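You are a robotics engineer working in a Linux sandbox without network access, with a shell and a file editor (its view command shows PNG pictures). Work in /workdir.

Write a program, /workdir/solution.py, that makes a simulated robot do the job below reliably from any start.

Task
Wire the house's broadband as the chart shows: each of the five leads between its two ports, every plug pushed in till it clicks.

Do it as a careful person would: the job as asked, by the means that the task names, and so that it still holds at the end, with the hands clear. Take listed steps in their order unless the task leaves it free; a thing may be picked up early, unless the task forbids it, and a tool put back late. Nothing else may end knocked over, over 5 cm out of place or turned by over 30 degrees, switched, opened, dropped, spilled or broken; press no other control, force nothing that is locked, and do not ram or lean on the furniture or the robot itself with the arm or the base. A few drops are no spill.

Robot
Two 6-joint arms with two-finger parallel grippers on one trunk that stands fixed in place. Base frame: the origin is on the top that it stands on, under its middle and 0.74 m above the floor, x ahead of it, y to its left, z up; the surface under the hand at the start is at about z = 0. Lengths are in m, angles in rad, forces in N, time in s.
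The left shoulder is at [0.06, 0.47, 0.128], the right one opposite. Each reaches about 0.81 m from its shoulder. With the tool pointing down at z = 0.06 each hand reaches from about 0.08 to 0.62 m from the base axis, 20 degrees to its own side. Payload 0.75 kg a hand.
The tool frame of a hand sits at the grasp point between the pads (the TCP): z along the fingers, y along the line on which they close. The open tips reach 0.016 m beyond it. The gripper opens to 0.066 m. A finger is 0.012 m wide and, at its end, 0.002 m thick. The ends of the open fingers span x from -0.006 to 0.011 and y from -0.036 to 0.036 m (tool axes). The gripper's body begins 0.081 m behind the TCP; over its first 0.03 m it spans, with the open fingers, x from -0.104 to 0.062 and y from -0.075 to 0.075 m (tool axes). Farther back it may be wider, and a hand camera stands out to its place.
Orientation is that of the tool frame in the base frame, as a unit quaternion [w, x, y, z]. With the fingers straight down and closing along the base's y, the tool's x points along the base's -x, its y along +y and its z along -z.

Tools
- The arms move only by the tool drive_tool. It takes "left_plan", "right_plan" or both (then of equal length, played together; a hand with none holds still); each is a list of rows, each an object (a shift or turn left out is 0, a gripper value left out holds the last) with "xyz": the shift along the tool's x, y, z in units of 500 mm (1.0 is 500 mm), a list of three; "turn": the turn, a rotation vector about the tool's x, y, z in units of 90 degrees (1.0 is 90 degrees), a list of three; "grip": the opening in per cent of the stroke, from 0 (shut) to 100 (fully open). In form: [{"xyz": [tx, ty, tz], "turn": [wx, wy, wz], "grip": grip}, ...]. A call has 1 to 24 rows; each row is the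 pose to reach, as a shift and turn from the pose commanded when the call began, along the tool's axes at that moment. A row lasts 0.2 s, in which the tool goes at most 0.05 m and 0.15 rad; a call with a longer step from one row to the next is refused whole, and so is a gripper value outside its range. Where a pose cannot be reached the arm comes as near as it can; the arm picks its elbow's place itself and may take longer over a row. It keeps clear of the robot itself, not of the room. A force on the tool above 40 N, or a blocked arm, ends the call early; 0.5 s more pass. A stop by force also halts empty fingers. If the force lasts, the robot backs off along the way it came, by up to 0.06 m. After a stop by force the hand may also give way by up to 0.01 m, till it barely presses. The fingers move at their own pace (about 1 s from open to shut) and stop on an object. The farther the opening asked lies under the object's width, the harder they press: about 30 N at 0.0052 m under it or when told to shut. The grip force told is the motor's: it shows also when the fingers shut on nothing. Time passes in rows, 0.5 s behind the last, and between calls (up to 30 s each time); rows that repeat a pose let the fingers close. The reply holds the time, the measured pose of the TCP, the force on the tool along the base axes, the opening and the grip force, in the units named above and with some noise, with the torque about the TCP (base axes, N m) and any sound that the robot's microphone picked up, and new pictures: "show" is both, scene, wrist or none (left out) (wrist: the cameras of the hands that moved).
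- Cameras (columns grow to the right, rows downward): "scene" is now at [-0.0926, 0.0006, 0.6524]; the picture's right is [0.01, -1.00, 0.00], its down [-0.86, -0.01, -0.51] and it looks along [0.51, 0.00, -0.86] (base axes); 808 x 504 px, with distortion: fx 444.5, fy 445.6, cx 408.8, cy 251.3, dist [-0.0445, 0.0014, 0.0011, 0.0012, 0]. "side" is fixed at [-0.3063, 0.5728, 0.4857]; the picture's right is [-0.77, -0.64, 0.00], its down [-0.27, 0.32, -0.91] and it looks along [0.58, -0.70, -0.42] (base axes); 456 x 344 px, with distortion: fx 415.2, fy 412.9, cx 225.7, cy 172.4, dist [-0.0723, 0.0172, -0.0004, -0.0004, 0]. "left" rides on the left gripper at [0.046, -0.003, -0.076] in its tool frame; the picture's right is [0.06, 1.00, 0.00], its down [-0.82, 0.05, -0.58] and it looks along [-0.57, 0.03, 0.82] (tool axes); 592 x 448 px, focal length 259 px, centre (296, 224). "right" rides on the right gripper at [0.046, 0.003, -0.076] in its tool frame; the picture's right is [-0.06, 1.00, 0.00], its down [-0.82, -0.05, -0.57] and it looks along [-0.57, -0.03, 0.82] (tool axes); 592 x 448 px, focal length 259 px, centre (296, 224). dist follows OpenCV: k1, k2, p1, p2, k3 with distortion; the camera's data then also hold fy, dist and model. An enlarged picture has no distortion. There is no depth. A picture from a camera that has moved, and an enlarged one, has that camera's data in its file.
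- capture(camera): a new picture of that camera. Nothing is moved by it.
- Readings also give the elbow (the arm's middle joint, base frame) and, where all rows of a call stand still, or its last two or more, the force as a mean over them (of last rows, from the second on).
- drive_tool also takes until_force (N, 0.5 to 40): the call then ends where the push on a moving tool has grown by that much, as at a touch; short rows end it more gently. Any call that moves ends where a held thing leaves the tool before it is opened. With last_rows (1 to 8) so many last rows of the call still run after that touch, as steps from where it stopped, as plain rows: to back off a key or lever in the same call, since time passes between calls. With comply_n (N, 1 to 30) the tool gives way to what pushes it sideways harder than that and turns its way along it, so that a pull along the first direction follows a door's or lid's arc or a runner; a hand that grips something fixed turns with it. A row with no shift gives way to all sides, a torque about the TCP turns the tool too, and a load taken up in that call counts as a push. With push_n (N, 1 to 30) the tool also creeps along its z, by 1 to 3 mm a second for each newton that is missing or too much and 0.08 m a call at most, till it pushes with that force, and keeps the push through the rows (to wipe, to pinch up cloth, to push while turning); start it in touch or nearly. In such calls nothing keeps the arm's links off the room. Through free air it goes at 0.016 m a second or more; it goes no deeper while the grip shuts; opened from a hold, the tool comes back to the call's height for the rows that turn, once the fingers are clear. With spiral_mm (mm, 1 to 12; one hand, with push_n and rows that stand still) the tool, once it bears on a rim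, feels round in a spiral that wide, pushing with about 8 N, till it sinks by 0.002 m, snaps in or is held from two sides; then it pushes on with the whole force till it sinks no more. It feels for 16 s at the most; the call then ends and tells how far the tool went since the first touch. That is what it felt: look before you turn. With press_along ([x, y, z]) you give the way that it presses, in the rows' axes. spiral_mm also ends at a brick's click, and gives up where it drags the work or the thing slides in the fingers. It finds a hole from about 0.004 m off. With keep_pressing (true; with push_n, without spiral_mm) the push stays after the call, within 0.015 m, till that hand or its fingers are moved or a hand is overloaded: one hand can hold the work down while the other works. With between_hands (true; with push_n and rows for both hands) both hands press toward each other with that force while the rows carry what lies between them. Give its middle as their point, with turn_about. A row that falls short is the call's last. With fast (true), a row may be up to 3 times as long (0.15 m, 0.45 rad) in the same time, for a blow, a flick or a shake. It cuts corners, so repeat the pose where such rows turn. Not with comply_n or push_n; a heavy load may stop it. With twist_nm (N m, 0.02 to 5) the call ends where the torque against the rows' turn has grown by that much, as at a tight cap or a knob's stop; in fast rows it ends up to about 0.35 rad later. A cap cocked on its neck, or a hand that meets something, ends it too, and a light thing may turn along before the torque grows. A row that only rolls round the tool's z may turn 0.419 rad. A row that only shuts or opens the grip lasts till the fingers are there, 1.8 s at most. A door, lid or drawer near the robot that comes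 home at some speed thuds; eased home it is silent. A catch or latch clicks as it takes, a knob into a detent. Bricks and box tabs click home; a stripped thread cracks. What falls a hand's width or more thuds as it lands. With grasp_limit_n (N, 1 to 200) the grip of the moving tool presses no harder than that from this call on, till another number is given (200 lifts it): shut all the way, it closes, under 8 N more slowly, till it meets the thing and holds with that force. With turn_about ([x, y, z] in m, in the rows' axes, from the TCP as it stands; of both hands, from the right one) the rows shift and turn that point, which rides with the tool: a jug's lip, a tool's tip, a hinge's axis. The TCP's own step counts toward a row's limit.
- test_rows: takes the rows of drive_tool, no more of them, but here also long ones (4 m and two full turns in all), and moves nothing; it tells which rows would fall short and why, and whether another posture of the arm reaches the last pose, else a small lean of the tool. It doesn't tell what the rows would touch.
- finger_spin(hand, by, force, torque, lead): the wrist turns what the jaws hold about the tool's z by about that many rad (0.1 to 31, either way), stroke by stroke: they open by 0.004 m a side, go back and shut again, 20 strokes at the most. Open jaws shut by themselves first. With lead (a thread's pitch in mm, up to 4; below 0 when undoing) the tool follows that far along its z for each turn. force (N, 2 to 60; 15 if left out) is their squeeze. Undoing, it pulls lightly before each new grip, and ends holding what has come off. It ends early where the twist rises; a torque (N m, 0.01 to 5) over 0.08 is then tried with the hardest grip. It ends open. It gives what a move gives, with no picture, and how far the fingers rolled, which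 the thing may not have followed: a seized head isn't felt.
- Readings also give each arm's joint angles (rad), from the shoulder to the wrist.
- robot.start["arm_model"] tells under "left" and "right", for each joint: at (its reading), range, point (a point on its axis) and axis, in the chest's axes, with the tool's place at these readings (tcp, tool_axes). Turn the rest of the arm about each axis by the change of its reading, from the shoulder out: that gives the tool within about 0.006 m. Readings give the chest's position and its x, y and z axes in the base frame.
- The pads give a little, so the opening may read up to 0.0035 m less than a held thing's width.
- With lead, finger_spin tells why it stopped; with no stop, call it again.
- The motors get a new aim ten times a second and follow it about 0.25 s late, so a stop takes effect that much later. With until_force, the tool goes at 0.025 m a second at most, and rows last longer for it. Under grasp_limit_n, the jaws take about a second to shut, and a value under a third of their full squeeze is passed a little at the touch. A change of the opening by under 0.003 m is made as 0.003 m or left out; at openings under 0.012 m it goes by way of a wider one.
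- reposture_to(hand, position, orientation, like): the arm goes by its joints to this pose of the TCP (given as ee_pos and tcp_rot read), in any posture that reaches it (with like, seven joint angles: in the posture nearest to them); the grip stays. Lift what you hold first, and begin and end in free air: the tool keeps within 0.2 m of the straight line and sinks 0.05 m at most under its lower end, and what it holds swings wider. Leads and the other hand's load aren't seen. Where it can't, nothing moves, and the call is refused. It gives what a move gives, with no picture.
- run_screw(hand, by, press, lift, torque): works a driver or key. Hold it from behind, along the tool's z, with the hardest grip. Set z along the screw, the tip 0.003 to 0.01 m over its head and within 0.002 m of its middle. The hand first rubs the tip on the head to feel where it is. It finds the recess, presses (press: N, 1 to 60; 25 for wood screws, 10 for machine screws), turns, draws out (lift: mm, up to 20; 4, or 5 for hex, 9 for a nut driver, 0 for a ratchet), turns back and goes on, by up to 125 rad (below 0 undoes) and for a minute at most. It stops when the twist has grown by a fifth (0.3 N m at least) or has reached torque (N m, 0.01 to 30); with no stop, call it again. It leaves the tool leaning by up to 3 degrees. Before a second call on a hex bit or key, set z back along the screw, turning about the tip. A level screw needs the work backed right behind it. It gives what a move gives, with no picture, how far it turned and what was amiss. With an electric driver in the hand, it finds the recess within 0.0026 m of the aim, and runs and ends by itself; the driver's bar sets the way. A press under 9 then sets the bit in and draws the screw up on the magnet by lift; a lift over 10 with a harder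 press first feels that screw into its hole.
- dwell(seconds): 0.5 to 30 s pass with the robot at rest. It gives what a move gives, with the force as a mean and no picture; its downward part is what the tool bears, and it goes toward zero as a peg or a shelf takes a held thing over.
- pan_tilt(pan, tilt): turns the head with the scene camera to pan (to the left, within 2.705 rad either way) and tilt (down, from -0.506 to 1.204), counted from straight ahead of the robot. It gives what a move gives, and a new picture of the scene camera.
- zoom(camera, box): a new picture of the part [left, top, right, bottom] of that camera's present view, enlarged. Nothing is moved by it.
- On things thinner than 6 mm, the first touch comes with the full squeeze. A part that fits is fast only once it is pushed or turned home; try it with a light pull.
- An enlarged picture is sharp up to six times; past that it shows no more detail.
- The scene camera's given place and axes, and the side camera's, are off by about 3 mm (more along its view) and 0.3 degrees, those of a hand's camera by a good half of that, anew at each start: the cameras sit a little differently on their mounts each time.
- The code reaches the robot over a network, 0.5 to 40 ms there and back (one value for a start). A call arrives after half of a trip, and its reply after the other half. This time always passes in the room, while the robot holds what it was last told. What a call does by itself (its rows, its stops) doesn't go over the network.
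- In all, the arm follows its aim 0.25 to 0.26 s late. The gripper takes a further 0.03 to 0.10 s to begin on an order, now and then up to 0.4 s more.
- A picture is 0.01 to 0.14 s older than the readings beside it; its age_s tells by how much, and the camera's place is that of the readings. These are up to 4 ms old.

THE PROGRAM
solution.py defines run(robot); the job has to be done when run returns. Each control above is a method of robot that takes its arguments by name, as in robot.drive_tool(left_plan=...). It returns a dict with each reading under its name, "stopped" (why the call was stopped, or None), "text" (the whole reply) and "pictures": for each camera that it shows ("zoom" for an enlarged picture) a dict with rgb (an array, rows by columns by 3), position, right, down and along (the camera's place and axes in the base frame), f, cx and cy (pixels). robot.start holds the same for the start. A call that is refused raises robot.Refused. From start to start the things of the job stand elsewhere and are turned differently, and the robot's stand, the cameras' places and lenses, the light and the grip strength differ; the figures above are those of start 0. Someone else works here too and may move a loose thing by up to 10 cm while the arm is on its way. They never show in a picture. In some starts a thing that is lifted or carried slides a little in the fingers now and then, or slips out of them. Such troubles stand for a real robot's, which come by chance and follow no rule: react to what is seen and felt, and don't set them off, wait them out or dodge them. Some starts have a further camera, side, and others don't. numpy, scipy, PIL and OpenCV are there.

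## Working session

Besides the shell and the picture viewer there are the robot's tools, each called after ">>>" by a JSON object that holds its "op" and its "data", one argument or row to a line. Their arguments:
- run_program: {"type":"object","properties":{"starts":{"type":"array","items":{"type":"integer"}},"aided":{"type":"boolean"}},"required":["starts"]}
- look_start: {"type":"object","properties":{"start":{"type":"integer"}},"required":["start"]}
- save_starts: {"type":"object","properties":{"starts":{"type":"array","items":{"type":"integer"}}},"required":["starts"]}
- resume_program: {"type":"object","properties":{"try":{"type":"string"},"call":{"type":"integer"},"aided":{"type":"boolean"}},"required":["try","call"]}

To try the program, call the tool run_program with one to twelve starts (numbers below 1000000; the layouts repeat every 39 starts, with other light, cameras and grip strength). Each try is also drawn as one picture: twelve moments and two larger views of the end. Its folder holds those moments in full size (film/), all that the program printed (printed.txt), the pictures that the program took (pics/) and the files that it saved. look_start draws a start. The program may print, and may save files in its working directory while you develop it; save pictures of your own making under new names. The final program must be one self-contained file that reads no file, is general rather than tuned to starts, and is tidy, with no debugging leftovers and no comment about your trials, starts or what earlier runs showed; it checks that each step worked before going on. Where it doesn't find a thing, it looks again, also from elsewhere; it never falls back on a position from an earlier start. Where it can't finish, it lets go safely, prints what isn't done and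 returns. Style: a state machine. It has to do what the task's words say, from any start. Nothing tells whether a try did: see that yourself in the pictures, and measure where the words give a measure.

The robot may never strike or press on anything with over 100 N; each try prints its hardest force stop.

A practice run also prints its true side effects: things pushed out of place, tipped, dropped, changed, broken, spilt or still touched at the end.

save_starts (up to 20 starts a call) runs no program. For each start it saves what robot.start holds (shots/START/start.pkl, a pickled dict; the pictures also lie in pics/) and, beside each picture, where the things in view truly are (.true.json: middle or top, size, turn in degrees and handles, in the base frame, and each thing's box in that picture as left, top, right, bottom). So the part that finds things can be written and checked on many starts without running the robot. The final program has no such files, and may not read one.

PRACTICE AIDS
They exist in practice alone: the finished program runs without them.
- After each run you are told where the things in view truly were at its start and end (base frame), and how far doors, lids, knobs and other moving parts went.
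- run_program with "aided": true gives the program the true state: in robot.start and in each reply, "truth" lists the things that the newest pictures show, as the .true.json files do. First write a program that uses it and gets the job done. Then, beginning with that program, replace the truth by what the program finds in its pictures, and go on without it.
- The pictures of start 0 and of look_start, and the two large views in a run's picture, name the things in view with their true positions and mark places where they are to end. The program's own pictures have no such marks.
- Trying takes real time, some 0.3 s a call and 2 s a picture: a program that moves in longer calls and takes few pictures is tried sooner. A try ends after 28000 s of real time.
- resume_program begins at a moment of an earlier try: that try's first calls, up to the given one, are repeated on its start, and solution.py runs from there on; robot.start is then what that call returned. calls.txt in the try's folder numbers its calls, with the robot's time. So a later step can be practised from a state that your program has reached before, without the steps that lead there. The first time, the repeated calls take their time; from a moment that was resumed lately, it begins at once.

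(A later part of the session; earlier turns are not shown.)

```bash
cd /workdir && cat src/a_geom.py src/b_board.py
```

```text
"""Wires the broadband board: each of the five leads between the two ports that the chart gives it.

The head camera finds the ports, reads the chart and, before each errand, surveys the table. The Planner
chooses an errand: to wire a plug, or first to lay it clear or draw it out from under other leads. The Job,
a state machine, carries it out. A hand's camera guides the fingers onto the plug and the plug's tip into
its port, and the push grows till the click is heard.
"""

import itertools
from contextlib import suppress
from dataclasses import dataclass

import cv2
import numpy as np
from scipy import ndimage
from scipy.optimize import linear_sum_assignment
from scipy.spatial.transform import Rotation

MM = 0.001
DEG = np.pi / 180


# ------------------------------------------------------------------ geometry

def rot(vector):
    return Rotation.from_rotvec(vector).as_matrix()


def rotvec(matrix):
    return Rotation.from_matrix(matrix).as_rotvec()


def pose(position=(0, 0, 0), turn=(0, 0, 0)):
    """A 4 x 4 pose from a position and a rotation vector or matrix."""
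    T = np.eye(4)
    T[:3, :3] = turn if np.ndim(turn) == 2 else rot(turn)
    T[:3, 3] = position
    return T


def flat_pose(x, y, z, yaw):
    return pose((x, y, z), (0, 0, yaw))


def inv(T):
    return pose(-T[:3, :3].T @ T[:3, 3], T[:3, :3].T)


def move(T, points):
    return np.asarray(points) @ T[:3, :3].T + T[:3, 3]


def difference(A, B):
    """Shift and turn that take pose A to pose B, along the axes of A."""
    D = inv(A) @ B
    return np.r_[D[:3, 3], rotvec(D[:3, :3])]


def stepped(T, step):
    return T @ pose(step[:3], step[3:])


def spread_at(T, spread):
    """The covariance of a small step in one frame, given its spreads in a frame that lies at T in it."""
    R = T[:3, :3]
    A = np.block([[R, np.cross(T[:3, 3], R.T).T], [np.zeros((3, 3)), R]]) * spread
    return A @ A.T


def heading(way):
    return np.arctan2(way[1], way[0])


def yaw_of(T):
    return heading(T[:3, 0])


def unit(v):
    return v / np.maximum(np.linalg.norm(v, axis=-1, keepdims=True), 1e-12)


def norm(v):
    return np.linalg.norm(v, axis=-1)


def grid(*axes):
    return np.stack(np.meshgrid(*axes, indexing="ij"), -1).reshape(-1, len(axes))


def blur(image, sigma):
    return cv2.GaussianBlur(np.asarray(image, np.float32), (0, 0), sigma)


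def logs(rgb):
    return np.log(np.asarray(rgb, np.float32) + 5)


class View:
    """A picture without distortion, and the pose that is read for its camera."""

    def __init__(self, picture):
        self.rgb = np.asarray(picture["rgb"], np.float32)[..., :3]
        self.height, self.width = self.rgb.shape[:2]
        self.f = float(picture["f"])
        self.centre = np.array([picture["cx"], picture["cy"]], float) - 0.5
        axes = np.array([picture["right"], picture["down"], picture["along"]], float).T
        self.T = pose(picture["position"], rot(rotvec(axes)))

    def pixels(self, points):
        """Where points, given in the camera's frame, fall in the picture."""
        return self.f * points[..., :2] / np.maximum(points[..., 2:], 1e-3) + self.centre

    def inside(self, pixels, margin=1):
        u, v = pixels[..., 0], pixels[..., 1]
        return (u >= margin) & (u <= self.width - 1 - margin) & (v >= margin) & (v <= self.height - 1 - margin)


def sample(image, pixels):
    """Bilinear samples of an image at an array of (column, row) places."""
    flat = np.asarray(pixels, np.float32).reshape(-1, 2)
    padded = np.zeros((-(-len(flat) // 1024) * 1024, 2), np.float32)
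    padded[:len(flat)] = flat
    out = cv2.remap(image, padded.reshape(-1, 1024, 2), None, cv2.INTER_LINEAR, borderMode=cv2.BORDER_REPLICATE)
    return out.reshape((-1,) + image.shape[2:])[:len(flat)].reshape(pixels.shape[:-1] + image.shape[2:])


# -------------------------------------------------------------- edge fitting

class Edges:
    """Points on a model's edges: place, direction, the side that counts as outward, the step in
    brightness expected that way (0: any change of colour), how far to search at most, and a tag."""

    def __init__(self):
        self.parts = []

    def line(self, start, end, outward, count, step=0, reach=1.0, tag=0):
        start, end = np.array(start, float), np.array(end, float)
        places = start + (end - start) * ((np.arange(count) + 0.5) / count)[:, None]
        self.parts.append(np.c_[places, np.tile(np.r_[unit(end - start), outward, step, reach, tag], (count, 1))])

    def table(self):
        return np.vstack(self.parts) if self.parts else np.zeros((0, 12))


def find_edges(view, T, table, reach, hidden=None):
    """Looks across each model edge for the picture's edge. Gives the image normals, the places found,
    which points could be looked at and which of them showed an edge."""
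    points = move(T, table[:, :3])
    pixels = view.pixels(points)
    along = unit(view.pixels(move(T, table[:, :3] + 1e-4 * table[:, 3:6])) - pixels)
    normal = along[:, ::-1] * [1, -1]
    outward = view.pixels(move(T, table[:, :3] + 1e-4 * table[:, 6:9])) - pixels
    normal *= np.where((normal * outward).sum(1) < 0, -1, 1)[:, None]
    limit = np.maximum(np.minimum(reach, table[:, 10]) * view.f / points[:, 2].clip(0.02), 1.6)
    half = int(min(limit.max(), 40)) + 3
    offsets = np.arange(-half, half + 1.0)
    lines = pixels[:, None] + offsets[:, None] * normal[:, None]
    profile = sum(sample(view.rgb, lines + k * along[:, None]) for k in (-1.2, 0, 1.2)) / 3
    slope = ndimage.gaussian_filter1d(profile, 0.8, axis=1, order=1)
    strength = np.where(table[:, 9:10] == 0, norm(slope) / np.sqrt(3), slope.mean(2) * table[:, 9:10])
    peak = np.zeros(strength.shape, bool)
    peak[:, 1:-1] = (strength[:, 1:-1] >= strength[:, :-2]) & (strength[:, 1:-1] > strength[:, 2:])
    peak &= (np.abs(offsets) <= limit[:, None]) & (strength > 1.5)
    merit = np.where(peak, np.sqrt(strength.clip(0)) * np.exp(-0.7 * (offsets / limit[:, None]) ** 2), 0)
    best = merit.argmax(1).clip(1, len(offsets) - 2)
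    rows = np.arange(len(table))
    a, b, c = (strength[rows, best + k] for k in (-1, 0, 1))
    shift = offsets[best] + (0.5 * (a - c) / np.minimum(a - 2 * b + c, -1e-6)).clip(-1, 1)
    visible = view.inside(pixels, 3) & (points[:, 2] > 0.02)
    if hidden is not None:
        visible &= sample(hidden, pixels) < 0.5
    return normal, pixels + shift[:, None] * normal, visible, visible & (merit[rows, best] > 0)


class Fit:
    """A model's pose in the camera's frame, and how well the picture bears it out."""

    def __init__(self, T, table, visible, agree, information):
        self.T, self.table, self.visible, self.agree, self.information = T, table, visible, agree, information

    def share(self, *tags):
        """The share of the visible edge points, of these tags or of all, that lie on edges."""
        chosen = self.visible & (np.isin(self.table[:, 11], tags) if tags else True)
        return (self.agree & chosen).sum() / max(chosen.sum(), 6)

    def count(self, *tags):
        return int((self.agree & np.isin(self.table[:, 11], tags)).sum())


def fit_edges(view, T, model, prior, reaches, hidden=None):
    """Moves the pose T (model to camera) till the edges of model(T) lie on the picture's.
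    prior is (pose, spread or covariance of its six coordinates); reaches are search widths in m."""
    mean, spread = prior
    belief = np.linalg.inv(spread) if np.ndim(spread) == 2 else np.diag(1 / np.square(spread))
    for reach in reaches:
        table = model(T)
        normal, found, visible, seen = find_edges(view, T, table, reach, hidden)
        tolerance = max(0.4 * reach * view.f / max(T[2, 3], 0.03), 0.7)
        for _ in range(4):
            points = move(T, table[:, :3])
            error = ((found - view.pixels(points)) * normal).sum(1)
            pull = np.c_[normal, -(normal * points[:, :2]).sum(1) / points[:, 2]] * view.f / points[:, 2:]
            pull = pull @ T[:3, :3]
            J = np.c_[pull, np.cross(table[:, :3], pull)]
            weight = seen / (1 + (error / tolerance) ** 2) ** 2 / (2 * tolerance) ** 2
            information = J.T @ (J * weight[:, None])
            T = stepped(T, np.linalg.solve(information + belief, J.T @ (weight * error) + belief @ difference(T, mean)))
    error = ((found - view.pixels(move(T, table[:, :3]))) * normal).sum(1)
    return Fit(T, table, visible, seen & (np.abs(error) < 1.5 * tolerance), information)


# ------------------------------------------------------------------ the board
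# Its frame: origin in the middle of the port LAN 2, x into the ports, y to the left, z up.

PORTS = {"LINE": 181.2 * MM, "WAN": 80 * MM}
PORTS.update({f"LAN {k + 1}": (34 - 34 * k) * MM for k in range(4)})
PORTS.update({f"ROOM {k + 1}": (-165.7 - 42 * k) * MM for k in range(4)})
PORT_Y = np.array(list(PORTS.values()))
FACE_STEP = np.array([-1 if name[1:3] == "AN" else 1 for name in PORTS])  # the router's face is the dark one
PORT_HEIGHT = 0.055
BOARD_ENDS = (-0.345, 0.25)


def port_pose(board, name):
    return board @ pose((0, PORTS[name], 0))


def port_edges(names):
    """The edges of these ports' holes and frames, tagged with the port's number."""
    edges = Edges()
    for number, name in enumerate(PORTS):
        if name not in names:
            continue
        y = PORTS[name]
        for x, w, h, step in ((-0.4 * MM, 6.5 * MM, 4.5 * MM, 1), (0, 11 * MM, 8.5 * MM, FACE_STEP[number])):
            for s in (-1, 1):
                edges.line((x, y + s * w, -0.85 * h), (x, y + s * w, 0.85 * h), (0, s, 0), 8, step, 3 * MM, number)
                edges.line((x, y - 0.85 * w, s * h), (x, y + 0.85 * w, s * h), (0, 0, s), 10, step, 3 * MM, number)
    return edges.table()


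def port_scores(view, poses, table, hidden=None):
    """For each pose of the board (to the camera): how much of these edges the picture shows."""
    middle = poses[len(poses) // 2]
    table = table[view.inside(view.pixels(move(middle, table[:, :3])), -view.width / 3)][1::4]
    if len(table) == 0:
        return np.zeros(len(poses))
    points = (table[:, None, :3] + [[-1.2 * MM], [1.2 * MM]] * table[:, None, 6:9]).astype(np.float32)
    distance = move(middle, table[:, :3])[:, 2].mean()
    grey = logs(blur(view.rgb.mean(2), max(0.6, 0.5 * MM * view.f / distance)))
    scores = []
    for part in np.array_split(poses.astype(np.float32), len(poses) // 2000 + 1):
        pixels = view.pixels(np.einsum("nij,pkj->npki", part[:, :3, :3], points, optimize=True)
                             + part[:, None, None, :3, 3])
        tones, usable = sample(grey, pixels), view.inside(pixels)
        if hidden is not None:
            usable &= sample(hidden, pixels) < 0.5
        steps = (tones[..., 1] - tones[..., 0]) * table[:, 9]
        scores.append(((steps.clip(-0.3, 0.3) - 0.05) * usable.all(2)).sum(1))
    return np.concatenate(scores)


def shifted(poses, shifts):
    """Each pose moved by each shift."""
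    out = np.repeat(np.asarray(poses), len(shifts), 0)
    out[:, :3, 3] += np.tile(shifts, (len(poses), 1))
    return out


def find_board(view):
    """The board's pose from a picture of the head camera, or None."""
    to_camera = inv(view.T)
    xs, ys = np.arange(0.25, 0.65, MM), np.arange(-0.6, 0.6, MM)
    places = np.c_[grid(xs, ys), np.full(len(xs) * len(ys), PORT_HEIGHT)]
    grey = logs(blur(view.rgb.mean(2), 0.7))

    def tone(dy, dz):
        return sample(grey, view.pixels(move(to_camera, places + [0, dy * MM, dz * MM]))).reshape(len(xs), len(ys))

    frame = np.min([tone(9, 0), tone(-9, 0), tone(0, 6.7), tone(0, -6.7)], 0)
    holes = (frame - np.max([tone(3, 0), tone(-3, 0)], 0)).clip(0, 0.4)
    candidates = []
    for yaw in np.arange(-15, 15.1, 0.4) * DEG:
        total = sum(np.roll(holes, (round(np.sin(yaw) * y / MM), -round(np.cos(yaw) * y / MM)), (0, 1)) for y in PORT_Y)
        i, j = np.unravel_index(total.argmax(), total.shape)
        candidates.append(to_camera @ flat_pose(xs[i], ys[j], PORT_HEIGHT, yaw))
    table = port_edges(PORTS)
    T = candidates[port_scores(view, np.array(candidates), table).argmax()]
    fit = fit_edges(view, T, lambda _: table, (T, [0.01, 0.01, 1e-4, 1e-3, 1e-3, 0.05]), np.array([2.5, 1.5, 1]) * MM)
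    found = sum(fit.share(number) > 0.4 for number in range(len(PORTS)))
    return view.T @ fit.T if found >= 9 and fit.share() > 0.6 else None


def sight_ports(view, hidden, camera, board, names, spread):
    """Fits these ports in a picture of a hand's camera. spread tells how far the tool's pose may be off."""
    to_camera, in_tool = inv(camera), camera @ inv(view.T) @ board
    reach = 3 * spread[0]
    across = np.linspace(-reach, reach, 1 + 2 * int(np.ceil(reach / MM)))
    turns = np.arange(-int(spread[5] / DEG), int(spread[5] / DEG) + 1) * 2.5 * DEG
    shifts = grid(across, across, [-reach / 2, 0, reach / 2])
    poses = shifted([to_camera @ pose(turn=(0, 0, turn)) @ in_tool for turn in turns], shifts)
    table = port_edges(names)
    scores = port_scores(view, poses, table, hidden) - 0.5 * (np.tile(norm(shifts), len(turns)) / reach) ** 2
    prior = to_camera @ in_tool, spread_at(inv(in_tool), spread)
    return fit_edges(view, poses[scores.argmax()], lambda _: table, prior, np.array([2, 1.4, 1, 0.7]) * MM, hidden)
```

```bash
cd /workdir && cat src/c_plug.py src/d_chart.py src/d_survey.py
```

```text
# ------------------------------------------------------------------ the plugs
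# A plug's frame: origin in the middle of the boot's front face, x to the tip, z on the contacts' side.

NOSE = np.array([[-2, -5.9, -4], [13, 5.9, 4]]) * MM
BOOT = np.array([[-24, -7, -6], [0, 7, 6]]) * MM
TAIL = np.array([[-60, -3.5, -3.5], [-24, 3.5, 3.5]]) * MM
TIP = pose((NOSE[1, 0], 0, 0))
CONTACTS = np.array([10.25, 0, 4.05]) * MM
CONTACT_YS = (np.arange(8) - 3.5) * 1.03 * MM
LYING_HEIGHT, CORD_RADIUS = BOOT[1, 2], 2.1 * MM
GRASPED = np.array([-10, 0, 0]) * MM  # where the fingers take it
BOOT_SIDE, BOOT_FRONT, BOOT_BACK, NOSE_SIDE, NOSE_TIP, SLEEVE, CONTACT_SIDE, CONTACT_END = range(8)

# Hues as log(red / green) and log(blue / green), less those of the table top.
HUES = {"grey": (-0.06, 0.13), "blue": (-0.45, 0.62), "green": (-0.60, -0.39),
        "yellow": (0.13, -1.05), "red": (1.0, 0.03)}


def hue_of(tones):
    return tones[..., [0, 2]] - tones[..., 1:2]


def likeness(tones, colour):
    """From 0 to 1: how much these tones (logs less the table's) look like a lead's colour."""
    aim = np.array(HUES[colour], np.float32)
    size, hue = norm(aim), hue_of(tones)
    part = hue @ aim / size ** 2
    off = np.abs(hue @ (aim[::-1] * [1, -1]).astype(np.float32)) / size
    like = ((part - (0.5 if colour == "yellow" else 0.25)) / 0.3).clip(0, 1)
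    like *= (2 - off / (0.05 + 0.13 * size)).clip(0, 1)
    if colour == "grey":
        like *= (3.2 - part).clip(0, 1) * ((tones[..., 1] + 1.3) / 0.3).clip(0, 1)
    return like


def behind(eye, points, box):
    """Which points this box hides from the eye."""
    rays = eye - points + 1e-9
    a, b = (box[0] - points) / rays, (box[1] - points) / rays
    leave = np.maximum(a, b).min(1)
    return (leave > np.minimum(a, b).max(1)) & (leave > 0.002)


def outline_box(edges, eye, box, radius, tags):
    """Adds the outline of a box with rounded edges; tags are for its long, front and back edges."""
    middle, half = box.mean(0), (box[1] - box[0]) / 2 - radius
    for axis, signs in itertools.product(range(3), itertools.product((-1, 1), repeat=2)):
        corner, along = np.insert(signs, axis, 0), np.eye(3)[axis]
        place = middle + corner * half
        outward = unit(np.cross(along, eye - place))
        outward *= np.sign(outward @ corner)
        tag = tags[0] if axis == 0 else tags[1] if corner[0] > 0 else tags[2]
        if tag is not None and (outward * corner >= 0).all():
            place, span = place + radius * outward, 0.9 * half[axis] * along
            edges.line(place - span, place + span, outward, 14 if axis == 0 else 9, tag=tag)


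def plug_edges(T, contacts=False):
    """The edges that a plug shows to a camera when its pose to the camera is T."""
    eye, edges = inv(T)[:3, 3], Edges()
    outline_box(edges, eye, BOOT, 1.7 * MM, (BOOT_SIDE, BOOT_FRONT, BOOT_BACK))
    outline_box(edges, eye, NOSE, 0.4 * MM, (NOSE_SIDE, NOSE_TIP, None))
    across = unit(np.cross([1, 0, 0], eye))
    for s in (-across, across):
        edges.line([-26 * MM, 0, 0] + 4.5 * MM * s, [-33 * MM, 0, 0] + 3.2 * MM * s, s, 6, tag=SLEEVE)
    if contacts:
        x, _, z = CONTACTS
        for y, s in itertools.product(CONTACT_YS, (-1, 1)):
            side, end = y + s * 0.335 * MM, x + s * 2.2 * MM
            edges.line((x - 1.5 * MM, side, z), (x + 1.5 * MM, side, z), (0, s, 0), 2, 1, 0.35 * MM, CONTACT_SIDE)
            edges.line((end, y - 1e-5, z), (end, y + 1e-5, z), (s, 0, 0), 1, 1, 0.6 * MM, CONTACT_END)
    table = edges.table()
    points, on_boot = table[:, :3], table[:, 11] <= BOOT_BACK
    hidden = np.where(on_boot, behind(eye, points, NOSE.clip([0, -1, -1], 1)) | behind(eye, points, TAIL),
                      behind(eye, points, BOOT + [[-0.4 * MM], [0.4 * MM]]))
    return table[~hidden]


class Tones:
    """A picture as tones relative to the table top, smoothed to suit things at this distance."""

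    def __init__(self, view, white, distance, hidden=None):
        self.view, self.hidden = view, hidden
        self.image = logs(blur(view.rgb, max(0.6, 0.35 * MM * view.f / distance))) - logs(white)

    def at(self, T, points, shifts=None):
        """Tones at a model's points, for each shift (camera's axes) if given, and whether they are in sight."""
        points = move(T, points).astype(np.float32)
        if shifts is not None:
            points = points + shifts.astype(np.float32)[:, None]
        pixels = self.view.pixels(points).astype(np.float32)
        usable = self.view.inside(pixels)
        if self.hidden is not None:
            usable &= sample(self.hidden, pixels) < 0.5
        return sample(self.image, pixels), usable


def plug_scores(tones, T, shifts, colour, gap=1.3 * MM):
    """How well a plug of this colour shows at pose T, moved by each of the shifts: up to 1."""
    table = plug_edges(T)[::2]
    tag = table[:, 11]
    inner, usable = tones.at(T, table[:, :3] - gap * table[:, 6:9], shifts)
    outer, _ = tones.at(T, table[:, :3] + gap * table[:, 6:9], shifts)
    on_nose = np.isin(tag, (NOSE_SIDE, NOSE_TIP))
    fits = np.where(on_nose, np.maximum(likeness(inner, "grey"), 0.5 * (tag == NOSE_TIP)), likeness(inner, colour))
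    step = inner - outer
    contrast = (norm(hue_of(step)) / np.where(on_nose, 0.12, 0.6 * norm(np.array(HUES[colour]))))
    contrast = np.maximum(contrast, np.abs(step[..., 1]) / (0.3 if colour == "grey" else 0.8)).clip(0, 1)
    score = (fits * (0.25 + 0.75 * contrast) * usable).mean(1)
    nose, _ = tones.at(T, grid([3.5 * MM, 6.5 * MM], [-2.5 * MM, 2.5 * MM], [3 * MM]), shifts)
    boot, _ = tones.at(T, grid(np.array([-20, -12, -4]) * MM, [-3.5 * MM, 3.5 * MM], [5 * MM]), shifts)
    paler = ((nose[..., 2].mean(1) - np.median(boot[..., 2], 1)) / (0.1 if colour == "blue" else 0.25)).clip(0, 1)
    return 0.6 * score + 0.2 * likeness(boot, colour).mean(1) + 0.2 * likeness(nose, "grey").mean(1) * paler


def nose_is_plain(tones, T):
    """Whether a plug's nose shows nothing of its contacts, as when it lies on its back or on its side."""
    strip, _ = tones.at(T, grid(np.arange(3, 10.6, 0.5), [-2, 0, 2], [4]) * MM)
    return np.ptp(strip.reshape(-1, 3, 3).mean(1), axis=0).max() < 0.2


def find_contacts(view, T, reach, scales):
    """Moves a plug's pose onto the stripes of its contacts: by up to reach along and across the plug,
    and nearer or farther by these scales. Gives that pose and the match, up to 1."""
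    step, tones, best = 0.1 * MM, logs(view.rgb[..., 2]), (T, -1.0)
    xs, ys = np.arange(-36, 28) * step, np.arange(-54, 55) * step
    stripes = np.abs(ys[:, None] - CONTACT_YS).min(1) < 0.335 * MM
    pattern = -blur(np.outer(np.abs(xs) < 2.2 * MM, stripes), 1.5)
    along, across = (int(distance / step) for distance in reach)
    xs, ys = np.arange(-36 - along, 28 + along) * step, np.arange(-54 - across, 55 + across) * step
    for scale in scales:
        P = pose(move(T, CONTACTS) * (scale - 1)) @ T
        plane = sample(tones, view.pixels(move(P, CONTACTS + grid(xs, ys, [0])))).reshape(len(xs), len(ys))
        match = cv2.matchTemplate(plane - blur(plane, 8), pattern - blur(pattern, 8), cv2.TM_CCOEFF_NORMED)
        i, j = np.unravel_index(match.argmax(), match.shape)
        if match[i, j] > best[1]:
            best = P @ pose(((i - along) * step, (j - across) * step, 0)), float(match[i, j])
    return best


def best_pose(tones, poses, shifts, colour):
    """The best score and pose among the poses moved by the shifts."""
    scores = np.array([plug_scores(tones, T, shifts, colour) for T in poses])
    i, j = np.unravel_index(scores.argmax(), scores.shape)
    return float(scores[i, j]), pose(shifts[j]) @ poses[i]


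def fit_plug(tones, T, spread, reach, scales, pitches, yaws):
    """Refines a plug's pose in a close picture; spread tells how far each coordinate may be off.
    It starts from where the contacts show, at each of these pitches and yaws (degrees) till the edges fit well.
    Gives the fit, and whether the contacts show."""
    view, prior = tones.view, (T, np.array(spread, float))
    anchored, match = find_contacts(view, T, reach, scales)
    if match < 0.55:
        return fit_edges(view, T, plug_edges, prior, np.array([1.8, 1.3, 0.9, 0.6]) * MM, tones.hidden), False
    best, reaches = None, np.array([1.2, 0.8, 0.6, 0.4, 0.3]) * MM
    for pitch, yaw in sorted(grid(pitches, yaws).tolist(), key=lambda angles: norm(np.array(angles))):
        start = anchored @ pose(CONTACTS, (0, pitch * DEG, yaw * DEG)) @ pose(-CONTACTS)
        fit = fit_edges(view, start, lambda P: plug_edges(P, True), prior, reaches, tones.hidden)
        merit = fit.share() + 0.3 * fit.share(BOOT_SIDE, BOOT_FRONT) - 0.2 * difference(T, fit.T)[4] ** 2
        if best is None or merit > best[0]:
            best = merit, fit
        if merit > 1.2:
            break
    return best[1], True


def find_lying(tones, T, colour, reach):
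    """Finds a plug on the table, within reach of the pose T; its cord may hold it tipped.
    Gives its score, its fit and whether the contacts show."""
    across, found = np.arange(-reach, reach + MM, 1.3 * MM), []
    shifts = grid(across, across, np.array([-0.3, 0, 0.3]) * reach) @ T[:3, :3].T
    spread = [5 * MM] * 3 + [7 * DEG, 7 * DEG, 6 * DEG]
    for roll, pitch in sorted(grid([0, 24, -24], [0, 16, 32, -16]) * DEG, key=norm):
        tipped = pose(turn=(0, pitch, 0)) @ pose(turn=(roll, 0, 0))
        poses = [T @ pose(turn=(0, 0, yaw)) @ tipped for yaw in np.arange(-15, 16, 5) * DEG]
        score, P = best_pose(tones, poses, shifts, colour)
        fit, contacts = fit_plug(tones, P, spread, (4 * MM, 3 * MM), np.linspace(0.92, 1.08, 5), [-8, 0, 8], [-4, 0, 4])
        found.append((score + fit.share() + 0.2 * contacts - 0.1 * np.hypot(roll, pitch), score, fit, contacts))
        if contacts and fit.share() + score > 1.8:
            break
    return max(found, key=lambda entry: entry[0])[1:]


def find_held(tones, T):
    """Finds a plug between the fingers, where it may have slid and tipped from the pose T."""
    spread = [6 * MM, 2 * MM, 5 * MM, 1 * DEG, 10 * DEG, 1 * DEG]
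    return fit_plug(tones, T, spread, (16 * MM, 2.5 * MM), np.linspace(0.88, 1.12, 7), range(-24, 25, 6), [0])


def find_cord(tones, T, colour, reach):
    """Finds a cord that runs along the x of the pose T, within reach to the side; its width tells its distance.
    Gives its score and pose."""
    offsets, found = np.arange(-reach, reach, 0.5 * MM), []
    for yaw in np.arange(-30, 31, 5) * DEG:
        P, shifts = T @ pose(GRASPED, (0, 0, yaw)) @ pose(-GRASPED), offsets[:, None] * T[:3, 1]
        strips = (tones.at(P, grid(np.arange(-22, 4, 2), ys, [0]) * MM, shifts) for ys in ([-1.5, 0, 1.5], [-5, 5]))
        on, beside = ((likeness(strip, colour) * usable).mean(1) for strip, usable in strips)
        scores = ndimage.gaussian_filter1d(on - 0.4 * beside, 2) - 0.1 * (offsets / reach) ** 2 - 0.2 * yaw ** 2
        found.append((scores.max(), pose(shifts[scores.argmax()]) @ P))
    score, T = max(found, key=lambda entry: entry[0])
    for search in (2.2 * MM, 1.5 * MM):
        edges, across = Edges(), unit(np.cross([1, 0, 0], inv(T)[:3, 3]))
        for s in (-across, across):
            edges.line(2 * GRASPED + CORD_RADIUS * s, CORD_RADIUS * s, s, 20)
        table = edges.table()
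        normal, sides, _, seen = find_edges(tones.view, T, table, search, tones.hidden)
        both = seen[:20] & seen[20:]
        if both.sum() < 8:
            return 0, T
        expected, shown = (np.median(((pixels[20:] - pixels[:20]) * normal[20:]).sum(1)[both])
                           for pixels in (tones.view.pixels(move(T, table[:, :3])), sides))
        T = pose(move(T, GRASPED) * (np.clip(expected / shown, 0.8, 1.2) - 1)) @ T
    return score, T


def plug_mask(view, T):
    """What a plug at this pose hides in a picture."""
    mask = np.zeros((view.height, view.width), np.uint8)
    for box in (NOSE, BOOT):
        corners = view.pixels(move(T, grid(*(box + [[-0.3 * MM], [0.3 * MM]]).T)))
        cv2.fillConvexPoly(mask, cv2.convexHull(corners.round().astype(np.int32)), 1)
    return mask.astype(np.float32)


# ------------------------------------------------------------------ the chart

CHART_BEHIND = 0.205  # about how far it stands behind the ports


def outline(ink, width):
    """What some writing looks like, whatever its size."""
    rows, columns = np.nonzero(ink)
    ink = ink[rows.min():rows.max() + 1, columns.min():columns.max() + 1].astype(np.float32)
    small = blur(cv2.resize(ink, (width, 18), interpolation=cv2.INTER_AREA), 1).ravel()
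    return unit(small - small.mean())


def text_match(ink, text):
    """How much this writing looks like the text: up to 1."""
    matches = []
    for font in (cv2.FONT_HERSHEY_SIMPLEX, cv2.FONT_HERSHEY_COMPLEX):
        page = cv2.putText(np.zeros((120, 400), np.uint8), text, (20, 90), font, 3, 255, 9)
        matches.append(outline(ink, 13 * len(text)) @ outline(page > 127, 13 * len(text)))
    return max(matches)


def name_matches(ink):
    """How much a label looks like each port's name."""
    columns = np.flatnonzero(ink.any(0))
    widest = np.diff(columns).argmax()
    spaced = np.diff(columns)[widest] > 0.28 * ink.any(1).sum()
    parts = np.hsplit(ink, [columns[widest] + 1]) if spaced else [ink]
    return [np.mean([text_match(*pair) for pair in zip(parts, name.split())]) if len(parts) == len(name.split()) else 0
            for name in PORTS]


def read_chart(view, board):
    """The two ports of each lead, the left one first, as the chart gives them; None if it can't be read."""
    zs, ys = np.arange(0.36, -0.06, -MM), np.arange(0.45, -0.55, -MM)
    places = grid(zs, ys, [CHART_BEHIND])[:, ::-1]
    sheet = sample(blur(view.rgb, 0.5), view.pixels(move(inv(view.T) @ board, places))).reshape(len(zs), len(ys), 3)
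    tones = logs(sheet) - logs(cv2.morphologyEx(blur(sheet, 1.5), cv2.MORPH_CLOSE, np.ones((45, 45), np.uint8)))
    _, marks, boxes, _ = cv2.connectedComponentsWithStats((tones.min(2) < -0.2).astype(np.uint8))
    bars = [k for k, (_, _, w, h, _) in enumerate(boxes) if 100 < w < 220 and 12 < h < w / 3]
    groups = [[k for k in bars if np.abs(boxes[k, [0, 2]] - boxes[first, [0, 2]]).max() < 20] for first in bars]
    bars = max(groups, key=len, default=[])
    if len(bars) != len(HUES):
        return None
    _, letters, sizes, middles = cv2.connectedComponentsWithStats((tones.max(2) < -0.6).astype(np.uint8))
    hues, labels = [], []
    for bar in bars:
        rows, columns = np.nonzero(marks == bar)
        hues.append(hue_of(np.median(tones[rows, columns][columns < columns.min() + 15], 0)))
        for end, side in ((columns.min(), -1), (columns.max(), 1)):
            level = rows[np.abs(columns - end) < 12].mean()
            away = (middles[:, 0] - end) * side
            word = (away > 0) & (away < 135) & (np.abs(middles[:, 1] - level) < 13) & (np.abs(sizes[:, 3] - 25) < 14)
            if not word.any():
                return None
            labels.append(name_matches(word[letters]))
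    match = np.array(labels)
    rows, chosen = linear_sum_assignment(-match)
    trace("chart", match[rows, chosen], match[rows, chosen] - np.sort(match, 1)[:, -2])
    if (match[rows, chosen] < np.maximum(match.max(1) - 0.1, 0.35)).any():
        return None
    names = np.array(list(PORTS))[chosen].reshape(-1, 2).tolist()
    _, colours = linear_sum_assignment(norm(np.array(hues)[:, None] - np.array(list(HUES.values()))))
    return {list(HUES)[colour]: sorted(pair, key=lambda name: -PORTS[name]) for colour, pair in zip(colours, names)}


# ------------------------------------------------- what the head camera shows

BOARD_FRONT = 0.02  # how far the wooden base stands out before the ports
LEAD_LENGTH, CORD_STEP = 0.45, 0.005
FEET = np.array([[-0.06, 0], [0.06, 0.47], [0.06, -0.47]])  # where the head's mast and the two arms stand
FOOT_RADIUS = 0.125
TABLE = (-0.06, 0.62, -0.56, 0.56)  # the part of the top that is searched: x from, x to, y from, y to


def from_robot(points):
    """How far places on the table lie from the robot's feet, or from the strips behind them."""
    return norm(np.maximum(points[..., None, :2] - FEET, [0, -np.inf])).min(-1) - FOOT_RADIUS


class Head:
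    def __init__(self, robot):
        self.robot, self.view, self.angles = robot, None, None

    def turn(self, pan, tilt):
        if (pan, tilt) != self.angles:
            self.view, self.angles = View(self.robot.pan_tilt(pan=pan, tilt=tilt)["pictures"]["scene"]), (pan, tilt)

    def zoom(self, points):
        """An enlarged picture that holds these points."""
        pixels = self.view.pixels(move(inv(self.view.T), points))
        size = np.array([self.view.width, self.view.height])
        half = size / 2 * np.clip((np.ptp(pixels, axis=0) / size).max(), 1 / 6, 1)
        middle = ((pixels.min(0) + pixels.max(0)) / 2).clip(half, size - half)
        box = np.r_[middle - half, middle + half].round().astype(int).tolist()
        return View(self.robot.zoom(camera="scene", box=box)["pictures"]["zoom"])


@dataclass
class Plug:
    colour: str
    T: np.ndarray
    score: float
    overturned: bool


class Survey:
    """The table as some pictures show it: where each lead's colour lies, and the loose plugs."""

    def __init__(self, views, board):
        self.xs, self.ys = np.arange(*TABLE[:2], MM), np.arange(*TABLE[2:], MM)
        self.places = grid(self.xs, self.ys, [LYING_HEIGHT]).reshape(len(self.xs), len(self.ys), 3)
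        on_board = move(inv(board), self.places)
        beside = (on_board[..., 1] < BOARD_ENDS[0]) | (on_board[..., 1] > BOARD_ENDS[1])
        self.before = -on_board[..., 0]
        self.low = ((self.before - 0.03) / 0.08).clip(0.2, 1)  # how near to the table a wired cord hangs
        searched = ((self.before > -0.025) | beside) & (from_robot(self.places) > 0)
        self.open = searched & ((self.before > BOARD_FRONT) | beside)
        margins = []
        for view in views:
            pixels = view.pixels(move(inv(view.T), self.places))
            margins.append(np.minimum(pixels, [view.width - 1, view.height - 1] - pixels).min(2))
        self.source = np.where(searched & (np.max(margins, 0) > 1), np.argmax(margins, 0), -1)
        self.white = np.median(np.concatenate([
            sample(view.rgb, view.pixels(move(inv(view.T), self.places[self.open & (self.source == k)][::17])))
            for k, view in enumerate(views)]), 0)
        self.tones = [Tones(view, self.white, 0.75) for view in views]
        image = np.zeros(self.places.shape, np.float32)
        for k, tones in enumerate(self.tones):
            image[self.source == k] = tones.at(inv(tones.view.T), self.places[self.source == k])[0]
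        self.shade = image.mean(2)
        self.maps = {colour: likeness(image, colour) for colour in HUES}
        self.maps["grey"] *= 1 - ndimage.maximum_filter(self.maps["blue"], 7)  # a blue cord's rim looks grey
        self.plugs = {colour: self.find_plugs(colour) for colour in HUES if colour != "grey"}
        for plug in itertools.chain(*self.plugs.values()):  # so does every plug's nose
            nose = norm(self.places - move(plug.T, NOSE.mean(0))) < 12 * MM
            self.maps[plug.colour][nose] = np.maximum(self.maps[plug.colour], self.maps["grey"])[nose]
            self.maps["grey"][nose] = 0
        self.plugs["grey"] = self.find_plugs("grey")

    def find_plugs(self, colour):
        """The plugs of a colour, the clearest first."""
        thick = blur(self.maps[colour], 3.5)
        thick *= blur(thick, 12) < 0.7
        peaks = np.argwhere((thick > 0.55) & (thick == ndimage.maximum_filter(thick, 21)) & (self.source >= 0))
        taken, found = [], []
        for i, j in sorted(peaks.tolist(), key=lambda at: (not self.open[at[0], at[1]], -thick[at[0], at[1]])):
            place, tones = self.places[i, j], self.tones[self.source[i, j]]
            if len(taken) == 18 or any(norm(place - other) < 10 * MM for other in taken):
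                continue
            taken.append(place)
            to_camera = inv(tones.view.T)
            poses = [to_camera @ pose(place, (0, 0, yaw)) @ pose(-BOOT.mean(0)) for yaw in np.arange(0, 360, 12) * DEG]
            near = grid(np.arange(-12, 13, 2), np.arange(-12, 13, 2), [0])
            rows, columns = (near[:, :2] + (i, j)).clip(0, np.array(thick.shape) - 1).T
            near = near[thick[rows, columns] > 0.45]
            score, T = best_pose(tones, poses, near * MM @ to_camera[:3, :3].T, colour)
            if score > 0.4:
                poses = [T @ pose(turn=(0, 0, yaw)) for yaw in np.arange(-9, 10, 3) * DEG]
                near = grid(np.arange(-3, 3.1, 0.75), np.arange(-3, 3.1, 0.75), [0])
                score, T = best_pose(tones, poses, near * MM @ to_camera[:3, :3].T, colour)
                found.append(Plug(colour, tones.view.T @ T, score, nose_is_plain(tones, T)))
        plugs = []
        for plug in sorted(found, key=lambda plug: -plug.score):
            middle = move(plug.T, BOOT.mean(0))
            if plug.score > 0.55 and all(norm(move(other.T, BOOT.mean(0)) - middle) > 12 * MM for other in plugs):
                plugs.append(plug)
        return plugs

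    def at(self, image, points):
        """A map's values at places on the table."""
        return sample(np.asarray(image, np.float32), (points[..., 1::-1] - [self.ys[0], self.xs[0]]) / MM)

    def follow(self, colour, start, way):
        """The course of a cord from a place and heading on, across the gaps where it is hidden."""
        cord, turns = blur(self.maps[colour], 1.2), np.linspace(-0.36, 0.36, 7)
        courses, headings, scores = start[None, None, :2], np.array([way]), np.zeros(1)
        best = (0.0, courses[0])
        for _ in range(int(LEAD_LENGTH / CORD_STEP)):
            headings = (headings[:, None] + turns).ravel()
            ends = np.repeat(courses[:, -1], len(turns), 0) + CORD_STEP * np.c_[np.cos(headings), np.sin(headings)]
            scores = (scores[:, None] - 2 * turns ** 2).ravel() + self.at(cord, ends) - 0.25
            order = np.argsort(-scores)
            cells = np.c_[ends / (2 * MM), headings / 0.15][order].round()
            kept = order[np.sort(np.unique(cells, axis=0, return_index=True)[1])[:200]]
            courses = np.concatenate([courses[kept // len(turns)], ends[kept, None]], 1)
            headings, scores = headings[kept], scores[kept]
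            best = max(best, (scores[0], courses[0]), key=lambda entry: entry[0])
        return best[1]

    def whole_course(self, colour):
        """The course of a cord from end to end, for when neither of its plugs shows."""
        cord = blur(self.maps[colour], 1.2) * self.open
        start = self.places[np.unravel_index(cord.argmax(), cord.shape)]
        part = max((self.follow(colour, start, way) for way in np.arange(0, 360, 45) * DEG), key=len)
        return self.follow(colour, part[-1], heading(part[-min(4, len(part))] - part[-1]))

    def hidden_by(self, upper, lower, course):
        """The points on the lower lead's course at which the upper one shows in its stead."""
        points = np.linspace(course, np.r_[course[1:], course[-1:]], 5, endpoint=False, axis=1)
        shown = (self.at(self.maps[upper], points) - self.at(self.maps[lower], points)).clip(0).sum(1)
        return np.flatnonzero(shown > 0.7)

    def own_crossing(self, course):
        """The two points at which a course crosses itself, or none. The upper strand, whose shade runs on
        unbroken, comes first."""
        def strand(k):
            return flat_pose(*course[k - 1:k + 2].mean(0), 0, heading(course[k + 2] - course[k - 2]))

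        def unevenness(k):
            shades = self.at(self.shade, move(strand(k), grid(range(-7, 8), [-1, 0, 1], [0]) * MM))
            return np.abs(shades[3:] - shades[:-3]).mean()

        pairs = [(i, j) for i, j in itertools.combinations(range(4, len(course) - 2), 2) if j > i + 12]
        for i, j in sorted(pairs, key=lambda pair: norm(course[pair[0]] - course[pair[1]]))[:1]:
            before, after = (course[[i - 4, i + 4]] - course[j]) @ strand(j)[:2, 1]
            if norm(course[i] - course[j]) < 4 * MM and before * after < -(4 * MM) ** 2:
                return sorted((i, j), key=unevenness)
        return []

    def hanging(self, colour):
        """The map of a lead that hangs from its ports, as it would show from straight above."""
        eye = self.tones[0].view.T[:3, 3]
        height = np.interp(self.before, [0.04, 0.1, 0.19], [PORT_HEIGHT, 0.038, LYING_HEIGHT])
        scale = (eye[2] - LYING_HEIGHT) / (eye[2] - height)
        return self.at(self.maps[colour], eye + (self.places - eye) * scale[..., None])

    def shows_plug(self, colour, T):
        """How much of a boot of this colour shows at a pose: up to 1, and 1 where it is out of sight."""
        points = move(T, grid(np.arange(-22, -5, 2), [-4, 0, 4], [6]) * MM)
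        seen = [tones.at(inv(tones.view.T), points) for tones in self.tones]
        return max((likeness(tones, colour).mean() for tones, usable in seen if usable.all()), default=1)
```

```bash
cd /workdir && cat src/e_arm.py
```

```text
# ------------------------------------------------------------------- the arms

JOINTS = [0, 1, 3, 4, 5, 6]                                   # the six that move, of the seven that are read
SAG = np.array([0, 24, 17.7, 70, 46, 0]) * 1e-3               # how far a joint gives to its load (rad)
FRICTION = np.array([2.5, 1.9, 8, 3, 3.2, 2.6]) * 1e-3        # how far it trails its aim (rad),
LOADED_FRICTION = np.array([0, 15.6, 0, 0, 0, 0]) * 1e-3      # and how much farther under its load
STIFFNESS = np.array([60, 300, 350, 75, 140, 10])             # N m per rad
MOST_GIVE = 0.069                                             # how far the tool's aim may lie beyond it
FIRM_TOUCH = 12                                               # a force that the joints' friction does not explain
HAND_MIDDLE = np.array([-0.008, 0, -0.11])                    # where the hand's weight acts, tool frame
OPEN = 0.066
FINGER_TIP = np.array([[8.5, 0, 16], [-1.5, 0, 16]]) * MM     # the corners of a finger's end, tool frame
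# Points on the gripper's body, and on it and the half-open fingers, tool frame.
BODY = grid(range(-104, 63, 15), range(-75, 76, 15), [-81]) * MM
HAND = np.r_[BODY, np.array([(x, side * y, z) for z in range(16, -82, -6) for side in (-1, 1)
                             for x in np.linspace(-4.3 + 0.17 * z, 10.1 - 0.1 * z, 3)
                             for y in np.linspace(13, 13 + np.interp(z, [-81, -30, 16], [45, 38, 2]), 7)]) * MM]


class Trouble(Exception):
    """A step did not work."""


class Stopped(Trouble):
    """The robot ended a move early."""


def tool_turn(lean):
    """The tool's axes with the fingers down and leaning forward by this angle."""
    return rot((0, -lean, 0)) @ np.diag([-1.0, 1.0, -1.0])


def above(T, height):
    return pose((0, 0, height)) @ T


def behind_tool(T, distance):
    return T @ pose((0, 0, -distance))


def line(start, end, pace):
    """The poses after start on the straight way to end, at most pace apart."""
    step = difference(start, end)
    rows = int(max(1, np.ceil(norm(step[:3]) / pace), np.ceil(norm(step[3:]) / min(0.14, 4.5 * pace))))
    return [stepped(start, step * k / rows) for k in range(1, rows + 1)]


def finger_edges(width):
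    """The outline of the fingers' ends, as the hand's camera sees it."""
    edges, y = Edges(), width / 2 / MM + 0.15
    for s in (-1, 1):
        scale = np.array([1, s, 1]) * MM
        edges.line(scale * [7.5, y, 16], scale * [-0.5, y, 16], (0, -s, 0), 10, 1)
        edges.line(scale * [-1.8, y, 14], scale * [-5.25, y, -6], (-1, 0, 0), 12, 1)
        edges.line(scale * [8.7, y + 3.6, 14], scale * [10.1, y + 14.8, 0], (1, 0, 0), 12, 1)
    return edges.table()


class Chain:
    """The kinematics of an arm."""

    def __init__(self, model, chest):
        self.at = np.array(model["at"])[JOINTS]
        self.limits = np.array(model["range"])[JOINTS]
        self.points = move(chest, np.array(model["point"])[JOINTS])
        self.axes = unit(np.array(model["axis"])[JOINTS]) @ chest[:3, :3].T
        self.tool = chest @ pose(model["tcp"], rotvec(np.array(model["tool_axes"]).T))
        self.wrist = move(inv(self.tool), self.points[4])
        self.span = norm(np.diff(self.points[[1, 2, 4]], axis=0)).sum()

    def forward(self, q):
        """The tool's pose, the joints' axes and a point on each."""
        T, axes, points = np.eye(4), [], []
        for turn, axis, point in zip(rot(self.axes * (q - self.at)[:, None]), self.axes, self.points):
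            axes.append(T[:3, :3] @ axis)
            points.append(move(T, point))
            T = T @ pose(point - turn @ point, turn)
        return T @ self.tool, np.array(axes), np.array(points)

    def inverse(self, T, q):
        """The joint angles for a pose, found from q on, or None."""
        for _ in range(40):
            now, axes, points = self.forward(q)
            error = np.r_[T[:3, 3] - now[:3, 3], rotvec(T[:3, :3] @ now[:3, :3].T)]
            if norm(error) < 1e-5:
                return q
            J = np.c_[np.cross(axes, now[:3, 3] - points), axes].T
            step = np.linalg.solve(J.T @ J + 1e-4 * np.eye(6), J.T @ error)
            q = (q + step * min(1, 0.4 / norm(step))).clip(*self.limits.T)
        return None

    def lead(self, q, way, push=None):
        """How far the motors must aim beyond q for the joints to get there, each turning its way (-1 to 1).
        push is a point in the tool's frame and the force that it is to press with."""
        tool, axes, points = self.forward(q)
        elbow, wrist, hand = (np.cross(axes, place - points)[:, 2]
                              for place in (points[2], points[4], move(tool, HAND_MIDDLE)))
        load = 0.5 * elbow * (np.arange(6) < 2) + 0.5 * wrist + hand
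        torque = 0 if push is None else np.cross(axes, move(tool, push[0]) - points) @ push[1]
        return SAG * load + way * (FRICTION + LOADED_FRICTION * np.abs(load)) + torque / STIFFNESS

    def ease(self, T):
        """From 0 to 1: how far a pose lies from a stretched arm, a straight wrist, the joints' ends and the trunk."""
        wrist, shoulder = move(T, self.wrist), self.points[1]
        stretch = (self.span - norm(wrist - shoulder) - 0.006) / 0.03
        room = min(norm(wrist[:2] - FEET[0]) - 0.15, norm((wrist - shoulder)[:2]) - 0.135,
                   norm((move(T, BODY) - shoulder)[:, :2]).min() - 0.1) / 0.04
        if min(stretch, room) <= 0:
            return 0.0
        q = self.inverse(T, self.at)
        if q is None:
            return 0.0
        ends = (np.abs(q[:, None] - self.limits).min() - 0.08) / 0.2
        return float(np.clip(min(stretch, room, ends, (q[4] - 0.08) / 0.3), 0, 1))


class Arm:
    """One arm. Poses passed in and out are true ones: the readings, corrected by what the hand's camera has seen."""

    def __init__(self, robot, side):
        self.robot, self.side = robot, side
        self.sign = 1 if side == "left" else -1
        start = robot.start
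        self.chain = Chain(start["arm_model"][side], pose(start["chest position"], np.array(start["chest axes"]).T))
        self.offset, self.twist, self.clicked = np.zeros(3), np.eye(3), False
        self.note(start)
        self.aim, self.aim_lost = self.read, True
        self.wide = View(start["pictures"][side])
        self.mount = self.camera = inv(self.read) @ self.wide.T
        self.white = None

    def note(self, reply):
        side = self.side
        w, x, y, z = reply[side + "_tcp_rot"]
        self.reply = reply
        self.clicked |= any(line.startswith("heard") and "snap" in line for line in reply["text"].splitlines())
        self.read = pose(reply[side + "_ee_pos"], Rotation.from_quat([x, y, z, w]).as_matrix())
        self.force = np.array(reply[side + "_wrist_force"], float)
        self.width = reply[side + "_gripper_width"]
        self.q = np.array(reply[side + "_joint angles"])[JOINTS]

    def true(self, T):
        return pose(T[:3, 3] + self.offset, T[:3, :3] @ self.twist)

    def as_read(self, T):
        return pose(T[:3, 3] - self.offset, T[:3, :3] @ self.twist.T)

    @property
    def tool(self):
        return self.true(self.read)

    def correct(self, view, truly):
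        """Takes note that the camera truly was at this pose when it took the picture."""
        read, tool = self.as_read(view.T @ inv(self.camera)), truly @ inv(self.camera)
        self.offset, self.twist = tool[:3, 3] - read[:3, 3], rot(rotvec(read[:3, :3].T @ tool[:3, :3]))

    def ease(self, *poses):
        least = 1.0
        for T in poses:
            least = least and min(least, self.chain.ease(self.as_read(T)))
        return least

    def drive(self, aims, opening=None):
        """Sends the motors through these aims (as read)."""
        aims = [aim for a, b in zip([self.aim] + aims, aims) for aim in line(a, b, 0.048)]
        for first in range(0, len(aims), 24):
            rows = []
            for aim in aims[first:first + 24]:
                step = difference(self.aim, aim)
                rows.append({"xyz": (step[:3] / 0.5).tolist(), "turn": (step[3:] / (np.pi / 2)).tolist()})
                if opening is not None:
                    rows[-1]["grip"] = float(np.clip(100 * opening / OPEN, 0, 100))
            self.note(self.robot.drive_tool(**{self.side + "_plan": rows}))
            self.aim = aim
            if self.reply["stopped"] or "out of reach" in self.reply["text"]:
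                self.aim_lost = True
                trace("stopped", self.reply["stopped"])
                raise Stopped(f"the {self.side} arm {self.reply['stopped'] or 'fell short of its aim'}")

    def go(self, *targets, pace=0.03, opening=None, push=None):
        """Moves in straight lines through the targets, with the motors' aims making up for sag and friction."""
        if self.aim_lost:
            self.relax()
        aims, start, q = [], self.read, self.q
        for target in map(self.as_read, targets):
            places = [start] + line(start, target, pace)
            postures = []
            for place in places:
                q = self.chain.inverse(place, q)
                if q is None:
                    raise Trouble(f"the {self.side} arm does not reach that far")
                postures.append(q)
            ways = (np.diff(postures, axis=0) * len(places) / 0.002).clip(-1, 1)
            aims += [self.chain.forward(q + self.chain.lead(q, way, push))[0]
                     for q, way in zip(postures, [0.8 * ways[0], *ways])]
            start = target
        self.drive(aims + aims[-1:], opening)

    def settle(self, target, tolerance, **options):
        """Goes to a pose; where something light holds the tool off it, aims a little beyond.
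        Gives what it is still off by."""
        beyond = np.zeros(3)
        for _ in range(3):
            self.go(pose(beyond) @ target, **options)
            error = (self.tool - target)[:3, 3]
            if norm(error) < tolerance or self.force @ unit(error) > FIRM_TOUCH:
                break
            beyond = (beyond - 0.8 * error).clip(np.array([-6, -6, -3]) * MM, 6 * MM)
        return error

    def relax(self):
        """Takes all push off the tool where it stands. After this the motors' aim is known again."""
        q = self.chain.inverse(self.read, self.q)
        q = self.q if q is None else q
        like = np.zeros(7)
        like[JOINTS] = q + self.chain.lead(q, 0)
        aim = self.chain.forward(like[JOINTS])[0]
        orientation = np.roll(Rotation.from_matrix(aim[:3, :3]).as_quat(), 1)
        with suppress(self.robot.Refused):  # close to the robot's body, where the arm halts without any push
            self.note(self.robot.reposture_to(hand=self.side, position=aim[:3, 3].tolist(),
                                              orientation=orientation.tolist(), like=like.tolist()))
        self.aim, self.aim_lost = aim, False

    def grip(self, opening):
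        self.drive([self.aim], opening)

    def press(self, targets, point, force):
        """Moves slowly through the targets while a point, given in the tool's frame, presses with this force,
        or with as much of it as the soft joints allow."""
        rest, loaded = (self.chain.forward(self.q + self.chain.lead(self.q, 0, push))[0]
                        for push in (None, (point, force)))
        self.go(*targets, pace=3 * MM, push=(point, force * MOST_GIVE / max(norm((loaded - rest)[:3, 3]), MOST_GIVE)))

    def park(self):
        """Goes up and aside, out of the head camera's view of the table."""
        self.go(pose((0.24, self.sign * 0.45, 0.22), tool_turn(0)), opening=OPEN)
        self.aim_lost = True  # the other arm's calls may set this one's aim anew

    def look(self, at, zoom):
        """A picture of the hand's camera, enlarged about a point, with the mask of what the fingers hide."""
        size = np.array([self.wide.width, self.wide.height])
        half = size / (2 * zoom)
        middle = self.wide.pixels(move(inv(self.tool @ self.camera), at)).clip(half, size - half)
        box = np.r_[middle - half, middle + half].round().astype(int).tolist()
        view = View(self.robot.zoom(camera=self.side, box=box)["pictures"]["zoom"])
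        view.T = self.true(view.T @ inv(self.mount)) @ self.camera
        hidden = np.zeros((view.height, view.width), np.uint8)
        inner = self.width / 2 / MM + 0.2
        finger = np.array([[9, inner, 16.3], [-1.8, inner, 16.3], [-16.5, inner, -70], [-16.5, inner + 200, -70],
                           [15, inner + 47, -40]]) * MM
        for s in (-1, 1):
            corners = view.pixels(move(inv(self.camera), finger * [1, s, 1]))
            cv2.fillPoly(hidden, [corners.round().astype(np.int32)], 1)
        return view, hidden.astype(np.float32)

    def colour_held(self, expected):
        """The colour of the cord between the shut fingers. A grey one cannot be told from them."""
        view, _ = self.look(move(self.tool, FINGER_TIP[0]), 3.5)
        between = grid(range(0, 11), [-0.7, 0, 0.7], range(6, 16)) * MM
        tones, _ = Tones(view, self.white, 0.1).at(inv(self.camera), between)
        shares = {colour: likeness(tones, colour).mean() * (colour != "grey") + 0.2 * (colour == expected)
                  for colour in HUES}
        trace("pinch", expected, {k: round(float(v), 2) for k, v in shares.items()}, view=view)
        return max(shares, key=shares.get)

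    def find_fingers(self):
        """Finds how the camera sits on the hand, from where it sees the open fingers; tells whether it could."""
        view, _ = self.look(move(self.tool, FINGER_TIP[1]), 1.8)
        table, given = finger_edges(self.width), inv(self.mount)
        fit = fit_edges(view, given, lambda _: table, (given, np.full(6, 0.003)), np.array([7, 5, 3, 2, 1.5, 1]) * MM)
        trace("fingers", self.side, fit.share(), difference(given, fit.T), view=view, fits=[fit])
        if fit.share() > 0.75:
            self.camera = inv(fit.T)
        return fit.share() > 0.75
```

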